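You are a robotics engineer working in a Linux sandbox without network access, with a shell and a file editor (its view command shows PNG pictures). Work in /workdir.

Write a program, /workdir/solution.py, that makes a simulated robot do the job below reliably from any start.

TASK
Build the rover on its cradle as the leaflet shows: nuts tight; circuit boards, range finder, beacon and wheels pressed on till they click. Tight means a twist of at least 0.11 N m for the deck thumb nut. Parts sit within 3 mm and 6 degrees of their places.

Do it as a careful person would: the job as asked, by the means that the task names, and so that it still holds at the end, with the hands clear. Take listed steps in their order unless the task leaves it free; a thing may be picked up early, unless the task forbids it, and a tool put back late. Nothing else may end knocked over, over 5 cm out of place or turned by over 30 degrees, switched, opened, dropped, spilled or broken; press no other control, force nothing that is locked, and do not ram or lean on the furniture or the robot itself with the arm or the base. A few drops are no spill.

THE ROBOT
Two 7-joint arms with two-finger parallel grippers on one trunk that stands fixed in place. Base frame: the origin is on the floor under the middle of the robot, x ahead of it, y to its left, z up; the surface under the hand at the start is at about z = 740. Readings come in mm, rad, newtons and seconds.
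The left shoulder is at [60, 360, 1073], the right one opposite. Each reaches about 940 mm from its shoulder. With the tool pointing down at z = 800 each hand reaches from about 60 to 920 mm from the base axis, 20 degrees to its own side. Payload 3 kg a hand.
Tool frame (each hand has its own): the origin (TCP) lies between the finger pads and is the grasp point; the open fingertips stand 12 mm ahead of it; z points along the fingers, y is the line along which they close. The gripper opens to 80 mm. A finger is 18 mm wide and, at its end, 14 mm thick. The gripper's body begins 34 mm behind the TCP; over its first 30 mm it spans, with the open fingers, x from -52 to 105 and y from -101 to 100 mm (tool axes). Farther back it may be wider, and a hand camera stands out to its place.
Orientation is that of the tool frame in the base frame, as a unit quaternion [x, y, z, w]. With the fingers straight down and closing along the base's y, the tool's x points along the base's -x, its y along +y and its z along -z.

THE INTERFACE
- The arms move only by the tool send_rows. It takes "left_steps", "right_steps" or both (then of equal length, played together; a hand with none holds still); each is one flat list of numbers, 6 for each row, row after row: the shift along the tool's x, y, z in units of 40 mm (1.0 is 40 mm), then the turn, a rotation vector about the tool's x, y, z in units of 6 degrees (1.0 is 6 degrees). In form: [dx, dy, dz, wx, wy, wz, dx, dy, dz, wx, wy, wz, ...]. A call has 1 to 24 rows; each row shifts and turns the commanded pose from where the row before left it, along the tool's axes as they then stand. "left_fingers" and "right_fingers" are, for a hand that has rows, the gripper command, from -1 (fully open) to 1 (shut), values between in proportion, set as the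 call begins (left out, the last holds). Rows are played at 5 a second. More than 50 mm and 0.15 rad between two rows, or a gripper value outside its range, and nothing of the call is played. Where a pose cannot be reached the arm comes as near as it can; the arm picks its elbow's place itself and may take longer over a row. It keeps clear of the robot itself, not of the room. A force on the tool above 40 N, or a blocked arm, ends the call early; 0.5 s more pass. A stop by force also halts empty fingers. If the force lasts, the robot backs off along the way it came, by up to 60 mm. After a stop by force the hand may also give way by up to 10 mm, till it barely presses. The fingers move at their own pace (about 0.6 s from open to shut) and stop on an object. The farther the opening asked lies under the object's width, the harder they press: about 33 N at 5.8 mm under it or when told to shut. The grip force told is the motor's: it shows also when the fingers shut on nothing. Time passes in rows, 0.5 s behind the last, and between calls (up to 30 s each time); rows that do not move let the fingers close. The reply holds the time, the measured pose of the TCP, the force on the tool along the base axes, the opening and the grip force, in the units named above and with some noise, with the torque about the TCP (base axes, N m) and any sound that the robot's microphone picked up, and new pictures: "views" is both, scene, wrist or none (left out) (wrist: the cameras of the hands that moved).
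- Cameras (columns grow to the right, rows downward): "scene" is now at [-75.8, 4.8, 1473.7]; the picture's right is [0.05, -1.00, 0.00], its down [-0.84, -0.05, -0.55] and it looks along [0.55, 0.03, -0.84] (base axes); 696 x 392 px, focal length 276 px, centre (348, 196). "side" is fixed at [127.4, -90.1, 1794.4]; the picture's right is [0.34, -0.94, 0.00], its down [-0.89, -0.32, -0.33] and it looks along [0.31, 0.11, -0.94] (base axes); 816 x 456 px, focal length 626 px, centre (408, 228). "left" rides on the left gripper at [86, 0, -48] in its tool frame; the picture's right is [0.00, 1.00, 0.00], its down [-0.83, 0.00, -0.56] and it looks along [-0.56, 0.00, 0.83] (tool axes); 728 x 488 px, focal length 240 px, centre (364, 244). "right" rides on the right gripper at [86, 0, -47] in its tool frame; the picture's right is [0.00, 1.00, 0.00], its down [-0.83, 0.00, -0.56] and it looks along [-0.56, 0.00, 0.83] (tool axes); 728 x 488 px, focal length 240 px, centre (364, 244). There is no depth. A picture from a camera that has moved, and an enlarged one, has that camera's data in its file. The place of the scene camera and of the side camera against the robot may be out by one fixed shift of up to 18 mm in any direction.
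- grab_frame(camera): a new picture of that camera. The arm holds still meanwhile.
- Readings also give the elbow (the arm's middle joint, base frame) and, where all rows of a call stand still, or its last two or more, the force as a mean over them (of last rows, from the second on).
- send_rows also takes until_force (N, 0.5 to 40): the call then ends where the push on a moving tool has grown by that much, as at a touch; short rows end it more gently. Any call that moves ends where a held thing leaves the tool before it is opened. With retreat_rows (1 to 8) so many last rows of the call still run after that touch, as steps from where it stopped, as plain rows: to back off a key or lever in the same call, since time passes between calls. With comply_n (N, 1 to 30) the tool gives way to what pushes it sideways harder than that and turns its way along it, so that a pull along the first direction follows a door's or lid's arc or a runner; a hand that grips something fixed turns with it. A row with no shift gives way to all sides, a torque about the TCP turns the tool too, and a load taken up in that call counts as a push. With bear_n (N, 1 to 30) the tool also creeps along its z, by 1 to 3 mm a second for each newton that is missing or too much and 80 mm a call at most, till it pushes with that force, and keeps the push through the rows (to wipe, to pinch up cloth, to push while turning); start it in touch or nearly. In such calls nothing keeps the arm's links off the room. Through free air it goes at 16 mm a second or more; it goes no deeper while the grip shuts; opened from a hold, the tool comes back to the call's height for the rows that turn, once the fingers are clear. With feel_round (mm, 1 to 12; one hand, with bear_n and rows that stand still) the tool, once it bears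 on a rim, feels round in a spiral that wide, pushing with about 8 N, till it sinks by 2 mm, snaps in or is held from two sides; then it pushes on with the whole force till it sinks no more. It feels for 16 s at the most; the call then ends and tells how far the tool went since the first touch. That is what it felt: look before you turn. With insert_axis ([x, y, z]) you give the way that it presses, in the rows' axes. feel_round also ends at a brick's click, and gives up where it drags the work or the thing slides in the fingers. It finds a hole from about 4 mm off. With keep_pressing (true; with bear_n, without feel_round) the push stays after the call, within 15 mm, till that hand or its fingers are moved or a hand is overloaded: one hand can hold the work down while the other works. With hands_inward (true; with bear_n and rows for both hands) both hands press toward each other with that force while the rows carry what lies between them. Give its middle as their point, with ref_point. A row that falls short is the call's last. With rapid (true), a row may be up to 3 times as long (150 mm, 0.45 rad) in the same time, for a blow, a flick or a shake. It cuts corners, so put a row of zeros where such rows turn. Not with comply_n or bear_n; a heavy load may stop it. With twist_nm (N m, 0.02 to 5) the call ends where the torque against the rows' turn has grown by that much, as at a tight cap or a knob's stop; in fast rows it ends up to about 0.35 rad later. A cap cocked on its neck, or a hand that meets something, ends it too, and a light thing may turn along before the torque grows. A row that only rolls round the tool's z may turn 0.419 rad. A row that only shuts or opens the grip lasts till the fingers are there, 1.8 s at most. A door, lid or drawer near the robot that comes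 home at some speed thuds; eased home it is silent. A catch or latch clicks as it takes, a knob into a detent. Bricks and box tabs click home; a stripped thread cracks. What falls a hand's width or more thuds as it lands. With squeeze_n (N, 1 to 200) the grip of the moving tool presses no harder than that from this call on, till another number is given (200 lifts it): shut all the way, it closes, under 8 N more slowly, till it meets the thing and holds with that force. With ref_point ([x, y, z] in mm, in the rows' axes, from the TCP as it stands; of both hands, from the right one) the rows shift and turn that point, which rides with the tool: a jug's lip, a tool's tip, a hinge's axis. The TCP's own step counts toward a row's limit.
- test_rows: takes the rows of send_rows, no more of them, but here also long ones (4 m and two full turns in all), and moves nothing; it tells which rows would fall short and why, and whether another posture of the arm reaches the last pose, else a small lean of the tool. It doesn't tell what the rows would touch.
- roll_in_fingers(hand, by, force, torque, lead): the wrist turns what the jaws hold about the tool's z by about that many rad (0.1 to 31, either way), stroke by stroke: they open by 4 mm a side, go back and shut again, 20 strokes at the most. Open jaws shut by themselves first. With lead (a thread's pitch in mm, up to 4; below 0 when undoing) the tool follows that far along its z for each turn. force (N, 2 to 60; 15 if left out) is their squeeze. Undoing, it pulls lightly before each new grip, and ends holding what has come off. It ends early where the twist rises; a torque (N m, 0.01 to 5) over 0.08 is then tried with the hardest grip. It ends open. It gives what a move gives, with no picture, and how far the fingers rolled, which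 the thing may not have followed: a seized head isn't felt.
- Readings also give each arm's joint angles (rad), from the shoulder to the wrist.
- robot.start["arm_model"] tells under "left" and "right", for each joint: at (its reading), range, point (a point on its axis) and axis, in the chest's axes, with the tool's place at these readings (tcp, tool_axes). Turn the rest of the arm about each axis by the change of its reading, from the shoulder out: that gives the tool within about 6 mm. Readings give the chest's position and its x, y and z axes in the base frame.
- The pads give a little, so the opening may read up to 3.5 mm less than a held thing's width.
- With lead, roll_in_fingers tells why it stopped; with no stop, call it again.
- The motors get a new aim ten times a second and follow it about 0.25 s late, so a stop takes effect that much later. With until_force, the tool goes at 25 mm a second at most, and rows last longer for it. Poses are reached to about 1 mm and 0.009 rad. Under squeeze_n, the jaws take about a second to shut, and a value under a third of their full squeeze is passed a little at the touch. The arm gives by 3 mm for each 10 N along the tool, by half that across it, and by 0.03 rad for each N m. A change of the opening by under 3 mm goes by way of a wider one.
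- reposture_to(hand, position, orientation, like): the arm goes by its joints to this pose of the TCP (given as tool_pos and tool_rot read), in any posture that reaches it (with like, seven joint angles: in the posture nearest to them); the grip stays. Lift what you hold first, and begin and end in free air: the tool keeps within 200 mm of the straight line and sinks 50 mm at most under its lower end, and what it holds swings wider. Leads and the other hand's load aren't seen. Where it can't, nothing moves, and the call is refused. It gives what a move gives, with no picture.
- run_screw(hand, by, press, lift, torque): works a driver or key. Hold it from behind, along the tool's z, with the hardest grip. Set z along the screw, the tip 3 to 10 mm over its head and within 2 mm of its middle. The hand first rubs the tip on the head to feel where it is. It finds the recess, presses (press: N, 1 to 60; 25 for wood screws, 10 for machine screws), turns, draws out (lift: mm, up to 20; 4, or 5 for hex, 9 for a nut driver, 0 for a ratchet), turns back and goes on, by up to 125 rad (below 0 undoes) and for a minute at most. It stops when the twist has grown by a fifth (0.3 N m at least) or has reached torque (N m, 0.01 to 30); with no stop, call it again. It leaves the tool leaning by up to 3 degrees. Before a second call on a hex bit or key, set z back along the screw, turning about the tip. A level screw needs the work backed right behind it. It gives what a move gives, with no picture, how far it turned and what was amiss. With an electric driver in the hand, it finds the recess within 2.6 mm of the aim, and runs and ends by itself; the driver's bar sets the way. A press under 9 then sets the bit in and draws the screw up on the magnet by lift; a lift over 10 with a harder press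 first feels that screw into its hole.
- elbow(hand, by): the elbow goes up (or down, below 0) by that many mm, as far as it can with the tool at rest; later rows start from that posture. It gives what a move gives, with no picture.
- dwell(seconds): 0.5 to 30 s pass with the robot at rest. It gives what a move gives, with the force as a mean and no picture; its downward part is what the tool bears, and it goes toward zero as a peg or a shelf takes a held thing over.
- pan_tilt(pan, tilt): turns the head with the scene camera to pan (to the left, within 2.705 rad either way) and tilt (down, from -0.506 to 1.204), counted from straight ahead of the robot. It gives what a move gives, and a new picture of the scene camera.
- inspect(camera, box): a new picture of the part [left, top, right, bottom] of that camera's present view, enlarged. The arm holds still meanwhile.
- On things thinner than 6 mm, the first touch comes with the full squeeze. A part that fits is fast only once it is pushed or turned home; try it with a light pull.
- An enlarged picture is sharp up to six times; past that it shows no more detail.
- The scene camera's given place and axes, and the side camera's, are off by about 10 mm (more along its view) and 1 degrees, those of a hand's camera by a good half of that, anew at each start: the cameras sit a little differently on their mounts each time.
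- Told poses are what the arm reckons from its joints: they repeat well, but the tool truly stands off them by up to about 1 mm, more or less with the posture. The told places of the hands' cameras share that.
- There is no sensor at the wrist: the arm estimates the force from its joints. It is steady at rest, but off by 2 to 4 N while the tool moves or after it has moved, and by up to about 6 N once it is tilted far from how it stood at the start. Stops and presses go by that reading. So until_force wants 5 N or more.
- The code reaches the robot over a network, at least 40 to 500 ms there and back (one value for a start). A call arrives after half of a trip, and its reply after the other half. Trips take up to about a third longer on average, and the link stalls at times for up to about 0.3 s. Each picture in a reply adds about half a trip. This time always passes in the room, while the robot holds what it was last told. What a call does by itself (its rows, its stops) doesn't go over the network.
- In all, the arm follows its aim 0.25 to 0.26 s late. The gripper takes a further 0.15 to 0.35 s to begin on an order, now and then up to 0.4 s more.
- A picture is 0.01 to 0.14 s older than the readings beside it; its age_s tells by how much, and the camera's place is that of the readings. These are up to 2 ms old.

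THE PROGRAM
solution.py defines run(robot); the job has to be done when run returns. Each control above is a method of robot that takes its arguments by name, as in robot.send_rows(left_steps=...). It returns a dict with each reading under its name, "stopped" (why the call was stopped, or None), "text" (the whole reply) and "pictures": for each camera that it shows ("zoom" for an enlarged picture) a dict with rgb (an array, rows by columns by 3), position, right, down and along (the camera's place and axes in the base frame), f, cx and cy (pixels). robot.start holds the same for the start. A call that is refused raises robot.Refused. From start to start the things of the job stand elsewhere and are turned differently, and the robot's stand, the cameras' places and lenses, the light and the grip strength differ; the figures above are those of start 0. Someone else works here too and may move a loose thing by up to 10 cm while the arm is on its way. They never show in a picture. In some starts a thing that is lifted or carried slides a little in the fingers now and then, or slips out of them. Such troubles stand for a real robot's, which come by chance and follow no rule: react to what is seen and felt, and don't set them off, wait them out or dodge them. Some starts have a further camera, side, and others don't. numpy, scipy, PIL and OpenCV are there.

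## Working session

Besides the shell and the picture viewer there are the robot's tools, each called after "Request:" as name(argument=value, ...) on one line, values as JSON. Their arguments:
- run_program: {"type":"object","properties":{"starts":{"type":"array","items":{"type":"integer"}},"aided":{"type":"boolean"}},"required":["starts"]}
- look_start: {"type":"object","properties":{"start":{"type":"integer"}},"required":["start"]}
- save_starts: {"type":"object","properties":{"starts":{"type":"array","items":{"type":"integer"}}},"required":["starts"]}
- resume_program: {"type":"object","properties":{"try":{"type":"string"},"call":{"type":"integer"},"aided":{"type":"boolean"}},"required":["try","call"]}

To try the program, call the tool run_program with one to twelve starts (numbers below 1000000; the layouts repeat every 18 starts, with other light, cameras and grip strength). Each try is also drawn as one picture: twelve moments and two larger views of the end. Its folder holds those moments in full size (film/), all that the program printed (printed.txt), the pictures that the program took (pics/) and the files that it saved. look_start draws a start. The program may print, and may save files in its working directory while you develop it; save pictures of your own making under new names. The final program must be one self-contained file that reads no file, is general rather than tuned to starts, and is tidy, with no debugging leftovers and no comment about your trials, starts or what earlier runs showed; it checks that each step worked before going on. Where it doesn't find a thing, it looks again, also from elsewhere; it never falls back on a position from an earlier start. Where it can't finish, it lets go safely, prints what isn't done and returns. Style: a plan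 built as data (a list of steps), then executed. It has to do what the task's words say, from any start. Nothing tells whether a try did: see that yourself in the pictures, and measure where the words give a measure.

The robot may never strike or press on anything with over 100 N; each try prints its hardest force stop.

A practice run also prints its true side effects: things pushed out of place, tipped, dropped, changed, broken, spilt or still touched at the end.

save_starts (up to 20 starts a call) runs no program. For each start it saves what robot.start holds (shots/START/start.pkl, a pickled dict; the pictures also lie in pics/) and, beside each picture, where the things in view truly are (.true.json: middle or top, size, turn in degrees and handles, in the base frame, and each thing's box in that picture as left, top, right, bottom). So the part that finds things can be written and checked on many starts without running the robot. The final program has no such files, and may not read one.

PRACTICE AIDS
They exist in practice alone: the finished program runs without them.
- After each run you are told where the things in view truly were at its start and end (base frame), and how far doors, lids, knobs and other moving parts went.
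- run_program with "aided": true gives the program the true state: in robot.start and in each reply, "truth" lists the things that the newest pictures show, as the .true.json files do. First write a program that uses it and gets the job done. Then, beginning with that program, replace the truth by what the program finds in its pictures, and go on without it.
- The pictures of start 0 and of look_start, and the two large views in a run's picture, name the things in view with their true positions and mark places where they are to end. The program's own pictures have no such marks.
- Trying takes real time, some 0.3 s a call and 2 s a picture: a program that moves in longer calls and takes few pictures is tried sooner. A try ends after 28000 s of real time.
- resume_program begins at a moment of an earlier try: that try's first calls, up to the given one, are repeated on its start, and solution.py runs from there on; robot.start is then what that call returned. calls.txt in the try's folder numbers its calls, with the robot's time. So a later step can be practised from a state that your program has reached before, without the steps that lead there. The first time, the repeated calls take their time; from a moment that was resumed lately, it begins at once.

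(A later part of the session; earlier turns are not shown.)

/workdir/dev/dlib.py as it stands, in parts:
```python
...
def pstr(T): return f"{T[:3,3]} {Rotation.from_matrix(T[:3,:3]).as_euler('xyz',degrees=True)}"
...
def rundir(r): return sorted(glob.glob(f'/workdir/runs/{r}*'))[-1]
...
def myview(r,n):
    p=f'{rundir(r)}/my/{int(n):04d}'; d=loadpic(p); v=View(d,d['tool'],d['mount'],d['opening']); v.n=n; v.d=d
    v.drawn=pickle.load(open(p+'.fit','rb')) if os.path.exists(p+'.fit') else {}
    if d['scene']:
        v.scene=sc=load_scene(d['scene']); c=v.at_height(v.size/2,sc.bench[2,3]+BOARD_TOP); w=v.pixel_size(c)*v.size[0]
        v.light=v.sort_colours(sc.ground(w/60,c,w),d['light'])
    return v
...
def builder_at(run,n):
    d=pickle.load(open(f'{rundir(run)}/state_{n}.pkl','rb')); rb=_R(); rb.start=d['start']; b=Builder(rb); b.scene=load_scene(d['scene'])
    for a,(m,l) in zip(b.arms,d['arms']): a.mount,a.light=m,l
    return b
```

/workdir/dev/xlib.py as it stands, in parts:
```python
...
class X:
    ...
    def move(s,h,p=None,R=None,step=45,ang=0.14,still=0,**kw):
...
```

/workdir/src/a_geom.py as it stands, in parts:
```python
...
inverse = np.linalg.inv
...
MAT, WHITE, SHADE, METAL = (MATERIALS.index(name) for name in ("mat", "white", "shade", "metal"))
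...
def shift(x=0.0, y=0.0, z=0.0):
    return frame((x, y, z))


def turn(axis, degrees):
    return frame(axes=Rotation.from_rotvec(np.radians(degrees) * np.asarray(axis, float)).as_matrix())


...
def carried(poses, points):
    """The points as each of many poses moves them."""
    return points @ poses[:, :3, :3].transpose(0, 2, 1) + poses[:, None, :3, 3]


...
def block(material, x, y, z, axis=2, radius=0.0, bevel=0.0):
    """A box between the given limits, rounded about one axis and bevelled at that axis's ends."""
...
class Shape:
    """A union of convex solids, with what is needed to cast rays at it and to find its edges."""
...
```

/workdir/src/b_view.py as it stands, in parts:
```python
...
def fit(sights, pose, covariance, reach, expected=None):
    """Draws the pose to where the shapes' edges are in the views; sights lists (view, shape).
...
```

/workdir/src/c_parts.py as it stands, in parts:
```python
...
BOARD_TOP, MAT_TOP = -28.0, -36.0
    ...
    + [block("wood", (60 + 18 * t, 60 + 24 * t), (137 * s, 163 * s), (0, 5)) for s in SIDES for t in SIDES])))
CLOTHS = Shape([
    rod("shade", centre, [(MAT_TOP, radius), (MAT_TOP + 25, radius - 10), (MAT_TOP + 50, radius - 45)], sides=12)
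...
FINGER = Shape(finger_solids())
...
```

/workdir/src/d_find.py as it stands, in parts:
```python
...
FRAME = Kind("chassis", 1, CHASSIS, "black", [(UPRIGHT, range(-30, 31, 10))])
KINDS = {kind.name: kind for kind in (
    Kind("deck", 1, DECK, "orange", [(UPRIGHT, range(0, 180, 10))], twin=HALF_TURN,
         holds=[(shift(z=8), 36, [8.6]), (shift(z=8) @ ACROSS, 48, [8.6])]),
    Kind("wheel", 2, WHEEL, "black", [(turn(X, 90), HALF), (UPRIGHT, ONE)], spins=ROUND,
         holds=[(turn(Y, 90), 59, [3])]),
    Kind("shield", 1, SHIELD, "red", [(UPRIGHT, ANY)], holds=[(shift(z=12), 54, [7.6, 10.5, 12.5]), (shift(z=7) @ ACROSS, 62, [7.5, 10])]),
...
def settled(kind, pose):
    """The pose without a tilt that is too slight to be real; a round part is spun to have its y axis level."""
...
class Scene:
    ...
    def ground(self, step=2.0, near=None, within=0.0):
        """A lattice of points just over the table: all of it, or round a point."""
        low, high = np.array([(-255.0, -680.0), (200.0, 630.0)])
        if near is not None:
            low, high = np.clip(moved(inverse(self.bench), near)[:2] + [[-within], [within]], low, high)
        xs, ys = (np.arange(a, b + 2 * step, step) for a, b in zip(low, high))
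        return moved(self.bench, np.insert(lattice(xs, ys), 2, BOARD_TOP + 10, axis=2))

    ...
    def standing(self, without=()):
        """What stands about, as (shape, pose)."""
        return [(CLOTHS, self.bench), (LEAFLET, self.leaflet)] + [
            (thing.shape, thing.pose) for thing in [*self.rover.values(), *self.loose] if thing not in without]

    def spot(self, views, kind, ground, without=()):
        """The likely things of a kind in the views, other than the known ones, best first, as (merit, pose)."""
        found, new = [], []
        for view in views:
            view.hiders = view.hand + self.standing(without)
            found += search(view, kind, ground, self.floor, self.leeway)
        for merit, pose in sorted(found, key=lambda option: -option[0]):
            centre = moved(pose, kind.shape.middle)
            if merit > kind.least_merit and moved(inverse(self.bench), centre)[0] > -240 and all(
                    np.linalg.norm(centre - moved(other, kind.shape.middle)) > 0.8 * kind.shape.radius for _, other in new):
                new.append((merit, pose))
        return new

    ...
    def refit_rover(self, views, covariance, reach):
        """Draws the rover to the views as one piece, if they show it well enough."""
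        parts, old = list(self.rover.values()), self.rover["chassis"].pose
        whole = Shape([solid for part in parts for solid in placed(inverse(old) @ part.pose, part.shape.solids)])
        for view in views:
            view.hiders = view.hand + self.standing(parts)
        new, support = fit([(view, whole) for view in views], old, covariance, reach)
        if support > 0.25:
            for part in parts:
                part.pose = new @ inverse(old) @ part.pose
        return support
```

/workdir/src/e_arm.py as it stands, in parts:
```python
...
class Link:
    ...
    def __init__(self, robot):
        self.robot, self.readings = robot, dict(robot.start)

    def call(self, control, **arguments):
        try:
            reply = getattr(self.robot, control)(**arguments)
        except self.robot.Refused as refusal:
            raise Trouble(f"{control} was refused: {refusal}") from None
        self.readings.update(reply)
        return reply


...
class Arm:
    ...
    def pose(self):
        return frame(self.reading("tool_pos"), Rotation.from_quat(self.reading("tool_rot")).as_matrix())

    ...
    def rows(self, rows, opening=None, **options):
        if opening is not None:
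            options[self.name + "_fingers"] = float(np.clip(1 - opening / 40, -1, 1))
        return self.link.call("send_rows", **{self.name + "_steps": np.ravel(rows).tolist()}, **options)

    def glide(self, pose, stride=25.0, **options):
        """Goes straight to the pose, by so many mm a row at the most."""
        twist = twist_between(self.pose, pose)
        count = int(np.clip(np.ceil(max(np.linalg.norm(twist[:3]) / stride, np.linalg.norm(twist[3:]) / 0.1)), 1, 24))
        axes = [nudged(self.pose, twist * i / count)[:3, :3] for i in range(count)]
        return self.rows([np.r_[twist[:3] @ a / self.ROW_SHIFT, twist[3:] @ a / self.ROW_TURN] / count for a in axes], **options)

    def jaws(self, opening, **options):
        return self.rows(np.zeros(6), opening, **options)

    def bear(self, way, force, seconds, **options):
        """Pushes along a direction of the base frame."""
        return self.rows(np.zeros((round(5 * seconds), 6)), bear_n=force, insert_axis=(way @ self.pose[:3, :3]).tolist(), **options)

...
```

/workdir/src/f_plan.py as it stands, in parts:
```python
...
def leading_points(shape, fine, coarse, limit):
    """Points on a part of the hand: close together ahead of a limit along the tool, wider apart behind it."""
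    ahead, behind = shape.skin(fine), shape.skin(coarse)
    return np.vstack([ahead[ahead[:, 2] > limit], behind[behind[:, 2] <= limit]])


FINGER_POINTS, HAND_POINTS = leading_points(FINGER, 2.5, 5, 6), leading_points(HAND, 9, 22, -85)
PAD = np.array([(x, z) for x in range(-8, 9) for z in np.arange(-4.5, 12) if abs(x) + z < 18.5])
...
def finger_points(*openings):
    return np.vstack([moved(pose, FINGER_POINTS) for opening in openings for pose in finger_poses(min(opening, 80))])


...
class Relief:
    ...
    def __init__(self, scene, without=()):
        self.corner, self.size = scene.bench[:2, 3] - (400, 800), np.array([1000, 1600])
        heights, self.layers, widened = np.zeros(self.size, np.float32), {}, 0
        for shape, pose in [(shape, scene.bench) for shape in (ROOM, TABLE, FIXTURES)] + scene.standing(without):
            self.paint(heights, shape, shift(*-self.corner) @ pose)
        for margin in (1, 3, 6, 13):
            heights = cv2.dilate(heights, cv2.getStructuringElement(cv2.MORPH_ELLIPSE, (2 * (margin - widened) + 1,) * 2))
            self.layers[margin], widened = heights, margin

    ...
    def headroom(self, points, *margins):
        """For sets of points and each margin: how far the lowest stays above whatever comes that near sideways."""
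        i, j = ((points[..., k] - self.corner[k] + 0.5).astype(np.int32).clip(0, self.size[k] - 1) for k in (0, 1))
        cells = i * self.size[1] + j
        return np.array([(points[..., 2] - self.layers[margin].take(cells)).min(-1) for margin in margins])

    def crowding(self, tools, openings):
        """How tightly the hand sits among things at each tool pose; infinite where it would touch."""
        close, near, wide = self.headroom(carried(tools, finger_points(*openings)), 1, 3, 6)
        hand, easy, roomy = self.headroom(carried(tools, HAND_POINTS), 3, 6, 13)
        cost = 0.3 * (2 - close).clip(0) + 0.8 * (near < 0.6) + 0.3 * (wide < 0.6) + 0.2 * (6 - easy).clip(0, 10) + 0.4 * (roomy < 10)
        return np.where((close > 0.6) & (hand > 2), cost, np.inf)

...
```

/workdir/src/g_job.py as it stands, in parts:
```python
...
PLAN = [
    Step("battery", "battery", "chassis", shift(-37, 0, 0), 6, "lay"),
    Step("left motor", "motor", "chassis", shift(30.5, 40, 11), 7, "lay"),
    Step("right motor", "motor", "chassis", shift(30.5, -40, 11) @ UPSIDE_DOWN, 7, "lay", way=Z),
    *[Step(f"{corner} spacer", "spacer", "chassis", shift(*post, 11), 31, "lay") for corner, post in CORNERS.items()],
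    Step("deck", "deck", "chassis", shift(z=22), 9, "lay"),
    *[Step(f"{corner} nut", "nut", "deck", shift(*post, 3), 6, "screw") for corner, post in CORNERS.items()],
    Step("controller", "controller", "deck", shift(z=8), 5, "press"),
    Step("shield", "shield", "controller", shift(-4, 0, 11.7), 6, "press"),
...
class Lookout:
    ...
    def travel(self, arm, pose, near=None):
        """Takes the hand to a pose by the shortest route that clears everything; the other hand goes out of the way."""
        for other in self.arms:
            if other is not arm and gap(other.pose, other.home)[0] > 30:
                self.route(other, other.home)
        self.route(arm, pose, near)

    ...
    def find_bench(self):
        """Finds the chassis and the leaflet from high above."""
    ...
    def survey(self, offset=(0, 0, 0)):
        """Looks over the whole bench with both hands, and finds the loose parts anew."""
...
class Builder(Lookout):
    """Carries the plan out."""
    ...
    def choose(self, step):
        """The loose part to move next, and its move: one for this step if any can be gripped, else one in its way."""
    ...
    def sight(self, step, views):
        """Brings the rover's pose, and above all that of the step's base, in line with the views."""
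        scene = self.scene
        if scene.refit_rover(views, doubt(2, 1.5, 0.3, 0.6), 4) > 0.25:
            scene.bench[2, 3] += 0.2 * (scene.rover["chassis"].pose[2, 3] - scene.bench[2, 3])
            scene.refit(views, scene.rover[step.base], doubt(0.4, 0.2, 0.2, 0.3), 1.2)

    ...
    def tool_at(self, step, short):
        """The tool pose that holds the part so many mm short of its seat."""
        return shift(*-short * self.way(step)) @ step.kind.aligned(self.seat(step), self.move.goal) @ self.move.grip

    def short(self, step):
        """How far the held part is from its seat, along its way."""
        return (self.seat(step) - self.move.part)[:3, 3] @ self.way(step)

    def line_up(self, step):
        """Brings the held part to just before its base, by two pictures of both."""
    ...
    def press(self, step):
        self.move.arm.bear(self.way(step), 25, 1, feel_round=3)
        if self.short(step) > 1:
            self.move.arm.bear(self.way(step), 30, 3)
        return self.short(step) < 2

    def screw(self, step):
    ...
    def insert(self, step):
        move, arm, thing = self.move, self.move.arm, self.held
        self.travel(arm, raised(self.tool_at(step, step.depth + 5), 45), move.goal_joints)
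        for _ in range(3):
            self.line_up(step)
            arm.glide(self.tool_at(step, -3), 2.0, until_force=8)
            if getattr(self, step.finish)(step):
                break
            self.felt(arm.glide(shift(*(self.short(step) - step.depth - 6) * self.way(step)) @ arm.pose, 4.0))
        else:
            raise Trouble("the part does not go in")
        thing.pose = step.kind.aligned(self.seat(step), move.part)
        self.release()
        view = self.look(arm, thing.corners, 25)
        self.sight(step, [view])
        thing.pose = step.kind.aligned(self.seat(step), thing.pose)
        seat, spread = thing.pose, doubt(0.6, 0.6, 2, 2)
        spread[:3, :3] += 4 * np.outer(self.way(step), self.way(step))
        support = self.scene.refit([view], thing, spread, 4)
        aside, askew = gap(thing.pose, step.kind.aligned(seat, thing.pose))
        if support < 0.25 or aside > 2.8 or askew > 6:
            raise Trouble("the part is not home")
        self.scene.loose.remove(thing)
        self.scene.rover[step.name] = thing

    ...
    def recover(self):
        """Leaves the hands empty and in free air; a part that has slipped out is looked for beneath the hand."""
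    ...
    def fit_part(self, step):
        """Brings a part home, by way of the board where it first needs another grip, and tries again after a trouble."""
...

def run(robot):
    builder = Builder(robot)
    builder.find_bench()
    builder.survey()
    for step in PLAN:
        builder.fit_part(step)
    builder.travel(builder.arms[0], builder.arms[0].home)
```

View /workdir/v/ov.png

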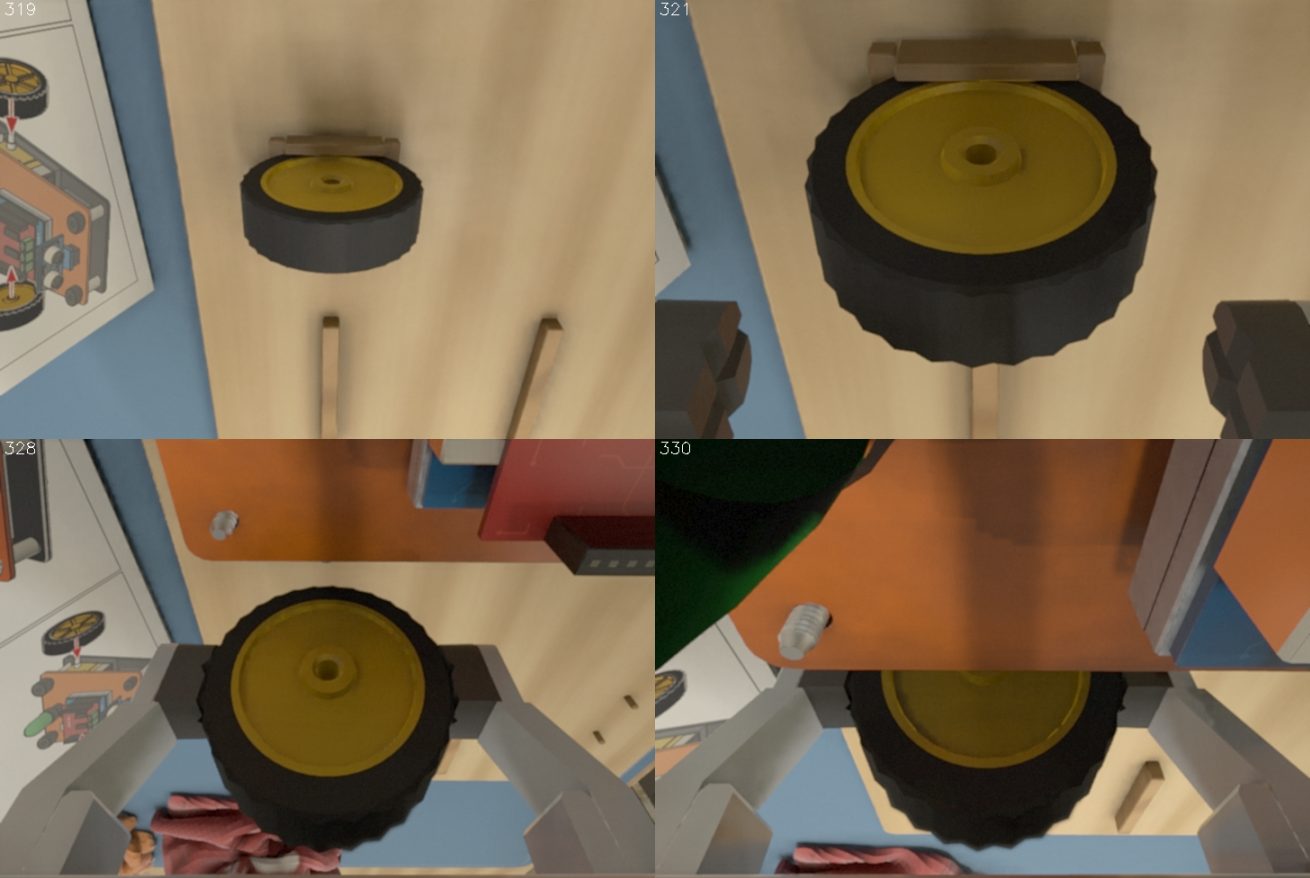

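```bash
cd /workdir; cp -r src src_old3; python3 - <<'E'
import re
def sub(f,a,b,n=1):
    s=open('src/'+f).read(); assert s.count(a)>=1,(f,a); open('src/'+f,'w').write(s.replace(a,b) if n==0 else s.replace(a,b,n))
# label
sub('c_parts.py','CLOTHS = Shape([','LABEL = Shape([block("white", (-195.5, -179), (-330, -256), (BOARD_TOP - 2, BOARD_TOP - 1))])\nCLOTHS = Shape([')
sub('d_find.py','            view.hiders = view.hand + self.standing(without)\n            found += search','            view.hiders = view.hand + self.standing(without) + [(LABEL, self.bench)] * (kind.colour == WHITE)\n            found += search')
sub('d_find.py','holds=[(turn(Y, 90), 59, [3])]),','holds=[(shift(z=4) @ turn(Y, 90), 59, [3])]),')
sub('d_find.py','''        new, support = fit([(view, whole) for view in views], old, covariance, reach)
        if support > 0.25:
            for part in parts:
                part.pose = new @ inverse(old) @ part.pose
''','''        new, support = fit([(view, whole) for view in views], old, covariance, reach, self.bench)
        if support > 0.25:
            for part in parts:
                part.pose = new @ inverse(old) @ part.pose
            self.bench = shift(z=0.7 * (self.bench - new)[2, 3]) @ settled(FRAME, new)
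''')
sub('g_job.py','''            scene.bench[2, 3] += 0.2 * (scene.rover["chassis"].pose[2, 3] - scene.bench[2, 3])
''','')
# graded clearance
sub('f_plan.py','for margin in (1, 3, 6, 13):','for margin in (1, 2, 3, 4, 6, 13):')
sub('f_plan.py','''        close, near, wide = self.headroom(carried(tools, finger_points(*openings)), 1, 3, 6)
''','''        close, *wider = self.headroom(carried(tools, finger_points(*openings)), 1, 2, 3, 4, 6)
''')
sub('f_plan.py','''cost = 0.3 * (2 - close).clip(0) + 0.8 * (near < 0.6) + 0.3 * (wide < 0.6) + 0.2''','''cost = 0.3 * (2 - close).clip(0) + np.dot([0.8, 0.5, 0.4, 0.3], np.less(wider, 0.6)) + 0.2''')
sub('f_plan.py','leading_points(FINGER, 2.5, 5, 6)','leading_points(FINGER, 2.5, 5, -2)')
# link, jaws
sub('e_arm.py','self.robot, self.readings = robot, dict(robot.start)','self.robot, self.readings, self.clicks = robot, dict(robot.start), 0')
sub('e_arm.py','        self.readings.update(reply)\n','        self.readings.update(reply)\n        self.clicks += "snap" in str(reply.get("heard"))\n')
sub('e_arm.py','''    def jaws(self, opening, **options):
        return self.rows(np.zeros(6), opening, **options)
''','''    def jaws(self, opening):
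        """Sets the opening; a small change goes by way of a wider one, and so takes longer."""
        change = abs(min(opening, 80) - self.opening)
        if change > 1:
            self.rows(np.zeros((1 if change > 4 else 8, 6)), opening)
''')
# job
sub('g_job.py','shift(z=8), 5, "press")','shift(z=9.5), 5, "press")')
sub('g_job.py','''        self.move.arm.bear(self.way(step), 25, 1, feel_round=3)
        if self.short(step) > 1:
            self.move.arm.bear(self.way(step), 30, 3)
        return self.short(step) < 2
''','''        """Presses till the part clicks; sideways only lightly, as the board would slide."""
        arm, way = self.move.arm, self.way(step)
        if not self.link.clicks and way[2] < -0.5:
            arm.bear(way, 20, 1, feel_round=3)
        if not self.link.clicks and self.short(step) < step.depth - 2:
            arm.glide(shift(*6 * way) @ arm.pose, 1.0, until_force=25)
        return self.link.clicks > 0
''')
sub('g_job.py','''            self.line_up(step)
            arm.glide(self.tool_at(step, -3), 2.0, until_force=8)
''','''            self.line_up(step)
            self.link.clicks = 0
            arm.glide(self.tool_at(step, -3), 2.0, until_force=8)
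''')
sub('g_job.py','''def run(robot):
    builder = Builder(robot)
    builder.find_bench()
    builder.survey()
    for step in PLAN:
        builder.fit_part(step)
    builder.travel(builder.arms[0], builder.arms[0].home)
''','''    def withdraw(self):
        """Puts down whatever is held, and takes both hands clear of the work."""
        for _ in range(3):
            with contextlib.suppress(Trouble):
                if self.scene:
                    self.recover()
                    self.travel(self.arms[0], self.arms[0].home)
                return


def run(robot):
    builder, to_do = Builder(robot), list(PLAN)
    try:
        builder.find_bench()
        builder.survey()
        while to_do:
            builder.fit_part(to_do[0])
            to_do.pop(0)
    except Trouble as trouble:
        print(f"Not done ({trouble}):", ", ".join(step.name for step in to_do))
    builder.withdraw()
''')
s=open('src/g_job.py').read().replace('''place")


    def withdraw''','''place")

    def withdraw'''); open('src/g_job.py','w').write(s)
E
cat dev/build.sh; cat > dev/t.py <<'E'
exec(open('/workdir/dev/dlib.py').read())
print(len(FINGER_POINTS),len(HAND_POINTS))
for run,n,st in (('014_start4',316,PLAN[-2]),('014_start4',316,PLAN[-1]),('014_start9',315,PLAN[-2]),('014_start9',315,PLAN[-1]),('014_start9',107,PLAN[4])):
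    b=builder_at(run,n); t=time.time(); th,m=b.choose(st); print(st.name,m.arm.name,m.direct,pstr(m.start@m.grip),pstr(m.goal@m.grip),round(time.time()-t,1))
for run,ns in (('014_start5',range(16,27)),('014_start11',range(16,27))):
    vs=[myview(run,n) for n in ns if os.path.exists(f'{rundir(run)}/my/{n:04d}.png')]
    sc=builder_at(run,27).scene; sc.loose=[t for t in sc.loose if t.kind.name!='spacer']
    print([v.n for v in vs]); print(*[f'{m:.2f} {pstr(p)}' for m,p in sc.spot(vs,KINDS['spacer'],sc.ground())],sep='\n')
E
python3 dev/t.py
```

```text
#!/bin/bash
# usage: build.sh [final | JSON]
cd /workdir
if [ "$1" = final ]; then cat src/[a-z]_*.py > solution.py; else echo "${1:-{\}}" > dev/cfg.json; cat src/[a-z]_*.py dev/hook.py > solution.py; fi
python3 -m py_compile solution.py && rm -rf __pycache__
457 1105
left wheel right True [590.4    2.82 779.88] [-180.     -0.    -90.01] [579.13 -83.42 789.45] [179.54   0.56 -89.91] 0.1
right wheel right True [ 590.88 -303.21  779.98] [180.    -0.49 -90.04] [ 578.97 -220.35  789.19] [179.61  -0.17 -89.98] 0.1
left wheel left True [640.1  104.23 783.  ] [180.     0.24  90.15] [626.8   15.62 789.44] [179.88  -0.09  89.71] 0.1
right wheel right True [ 641.28 -202.38  780.04] [180.    -0.68 -89.95] [ 626.41 -121.19  789.99] [179.71  -0.45 -89.82] 0.1
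rear right spacer right True [691.89  86.89 769.49] [-180.      0.   -178.57] [656.45 -89.85 797.41] [ 179.78   -0.03 -179.94] 0.5
[16, 17, 18, 19, 23, 24, 25, 26]
0.53 [541.57 230.92 752.54] [ 0.04  0.24 -5.55]
0.51 [417.6  -15.98 760.55] [ 1.01 -0.26  1.64]
0.50 [372.38 128.61 750.11] [0.86 3.22 1.55]
0.43 [517.09 126.23 760.54] [-0.37 -0.31 -1.46]
[16, 17, 18, 19, 23, 24, 25, 26]
0.46 [265.67  -7.03 752.93] [-0.01  0.06  5.76]
0.42 [556.43 186.97 760.91] [-0.26  0.44 -3.02]
0.40 [364.42 189.53 760.92] [-0.46 -0.43  4.14]
0.37 [299.37 -97.88 760.88] [-1.18 -0.13 -4.32]
```

```bash
cd /workdir; grep -h -B3 -A3 "roll_i" runs/01[0-3]*/log.txt | cut -c1-420 | tail -30; grep -c "feel_round" runs/014*/log.txt; grep -h "feel_round" runs/014_start4/log.txt | cut -c1-420 | head -8
```

```text
#219 284s send_r r 6 {'until_force': 8} -> [654.2, -9.5, 824.2] F[-3.6, 1.2, -0.3] T[-0.04, -0.36, -0.01] w19.0 g22.0 STOP<row 5 (right hand): the force on the tool changed by as much as was asked>
      miss [0.4  0.5  7.46] [ 0.2 -0.1  0.1]
   short 4.32 off [0.43 0.49 0.2 ] [ 0.2 -0.1  0.1]
#220 344s roll_i r  {'by': 31, 'force': 20, 'torque': 0.16, 'lead': 0.8} -> [655.8, -11.1, 823.6] F[-1.6, 1.3, -1.0] T[-0.11, -0.26, 0.09] w30.8 g0.2 fingers rolled: 17.628 strokes: 7 KEY fingers rolled KEY strokes
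   short 3.69 off [ 2.03 -1.11  0.22] [   3.4    1.1 -110.8]
#221 345s send_r r 1 {'right_fingers': 0.4} -> [655.8, -11.1, 823.6] F[-1.5, 1.5, -1.0] T[-0.14, -0.24, 0.09] w23.8 g0.2
#222 346s send_r r 2  -> [654.0, -11.5, 868.0] F[-1.7, 0.9, -2.5] T[-0.05, -0.17, 0.07] w23.8 g0.1
--
#220 306s roll_i r  {'by': 6.3, 'force': 20, 'torque': 0.16, 'lead': 0.8} -> [655.6, -10.7, 823.9] F[-1.5, 2.7, -0.2] T[-0.24, -0.3, -0.02] w31.0 g0.1 fingers rolled: 6.301 strokes: 4 KEY fingers rolled KEY strokes
clock: 306.1
left_tool_pos: [400.0, 399.8, 1180.0]
left_tool_rot: [0.218, 0.976, 0.002, -0.001]
--
   NUT 0.22 [ 0.13 -0.59  3.33] [1.9 1.5 0. ]
#224 310s send_r r 2  -> [655.5, -10.7, 823.2] F[-3.6, 0.6, 0.5] T[0.02, -0.38, -0.01] w34.0 g0.1
      miss [-0.1  0.  -0.7] [0. 0. 0.]
#225 370s roll_i r  {'by': 31, 'force': 20, 'torque': 0.16, 'lead': 0.8} -> [656.6, -11.4, 822.0] F[-2.8, 1.3, 0.0] T[-0.04, -0.27, 0.11] w30.8 g0.0 fingers rolled: 17.628 strokes: 7 KEY fingers rolled KEY strokes
['fingers rolled: 17.628', 'strokes: 7'] real 104.47033214569092
#226 372s send_r r 1 {'right_fingers': 0.15} -> [656.5, -11.4, 822.0] F[-2.7, 1.6, 0.0] T[-0.07, -0.26, 0.12] w33.6 g0.1
#227 373s send_r r 2  -> [655.7, -11.5, 851.2] F[-2.2, 1.5, -0.2] T[-0.05, -0.21, -0.03] w33.6 g0.2
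--
   NUT 0.38 [ 0.63 -0.12  2.31] [3.3 1.1 0.1]
#229 374s send_r r 2  -> [657.3, -10.9, 822.8] F[-3.1, 0.2, -0.8] T[-0.02, -0.44, -0.08] w33.6 g0.1
      miss [0.7 0.5 0.8] [ 0.2 -0.   0. ]
#230 438s roll_i r  {'by': 31, 'force': 20, 'torque': 0.16, 'lead': 0.8} -> [656.6, -10.5, 821.5] F[-2.6, -0.5, -2.0] T[0.04, -0.25, 0.01] w30.6 g0.2 fingers rolled: 14.242 strokes: 7 STOP<the twist at the wrist rose to the torque asked for> KEY fingers rolled KEY strokes
['fingers rolled: 14.242', 'strokes: 7', 'stopped: the twist at the wrist rose to the torque asked for'] real 144.60395050048828
#231 439s send_r r 1 {'right_fingers': 0.15} -> [656.6, -10.5, 821.5] F[-3.0, -0.5, -2.1] T[0.05, -0.31, 0.02] w33.6 g0.1
#232 440s send_r r 2  -> [656.0, -11.1, 850.9] F[-3.3, -0.8, -2.0] T[0.06, -0.31, 0.03] w33.6 g0.0
runs/014_start11/log.txt:6
runs/014_start4/log.txt:7
runs/014_start5/log.txt:1
runs/014_start9/log.txt:10
#102 140s send_r r 5 {'bear_n': 10, 'insert_axis': [0.0, 0.0, 1.0], 'feel_round': 3} -> [605.2, -110.7, 796.3] F[1.3, 1.7, -0.3] T[-0.16, 0.1, -0.07] w10.8 g25.4 the right tool went since the first touch: [-1.0, -2.3, -0.1] STOP<row 5 (right hand): it sank and bears again, or is held from two sides>
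#209 289s send_r r 5 {'bear_n': 10, 'insert_axis': [0.01, -0.0, 1.0], 'feel_round': 3} -> [453.1, -188.8, 795.9] F[1.7, -0.3, 1.6] T[-0.05, 0.15, -0.12] w10.8 g24.9 the right tool went since the first touch: [-0.2, -0.1, -29.5] STOP<row 5 (right hand): it sank and bears again, or is held from two sides>
#231 319s send_r l 5 {'bear_n': 10, 'insert_axis': [-0.0, -0.01, 1.0], 'feel_round': 3} -> [531.3, -149.4, 814.4] F[-0.5, 1.8, 0.7] T[-0.23, -0.01, 0.02] w35.5 g24.6 the left tool went since the first touch: [-0.8, 0.8, -8.3] STOP<row 5 (left hand): it sank and bears again, or is held from two sides>
#252 352s send_r r 5 {'bear_n': 25, 'insert_axis': [-0.34, -0.0, 0.94], 'feel_round': 3} -> [529.8, -153.5, 822.3] F[1.8, -0.6, 1.6] T[0.0, 0.18, 0.12] w69.6 g25.1 the right tool went since the first touch: [-1.0, -1.8, 0.1] STOP<row 5 (right hand): it sank and bears again, or is held from two sides>
#273 387s send_r r 5 {'bear_n': 25, 'insert_axis': [0.01, -0.0, 1.0], 'feel_round': 3} -> [525.9, -150.1, 837.3] F[0.5, -0.1, 3.2] T[0.11, 0.2, -0.06] w53.3 g25.4 the right tool went since the first touch: [-1.2, -0.2, -0.1] STOP<row 5 (right hand): it sank and bears again, or is held from two sides>
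#293 422s send_r r 5 {'bear_n': 25, 'insert_axis': [-0.06, 0.0, 1.0], 'feel_round': 3} -> [597.5, -153.0, 822.1] F[0.2, -1.5, 2.8] T[0.14, 0.22, -0.09] w20.6 g24.8 the right tool went since the first touch: [0.5, -1.9, -0.2] STOP<row 5 (right hand): it sank and bears again, or is held from two sides>
#313 450s send_r r 5 {'bear_n': 25, 'insert_axis': [0.0, 0.01, 1.0], 'feel_round': 3} -> [461.2, -151.8, 832.2] F[1.1, -1.5, 0.6] T[0.15, 0.09, -0.13] w18.7 g25.3 the right tool went since the first touch: [-1.9, -0.9, 0.1] STOP<row 5 (right hand): it sank and bears again, or is held from two sides>
```

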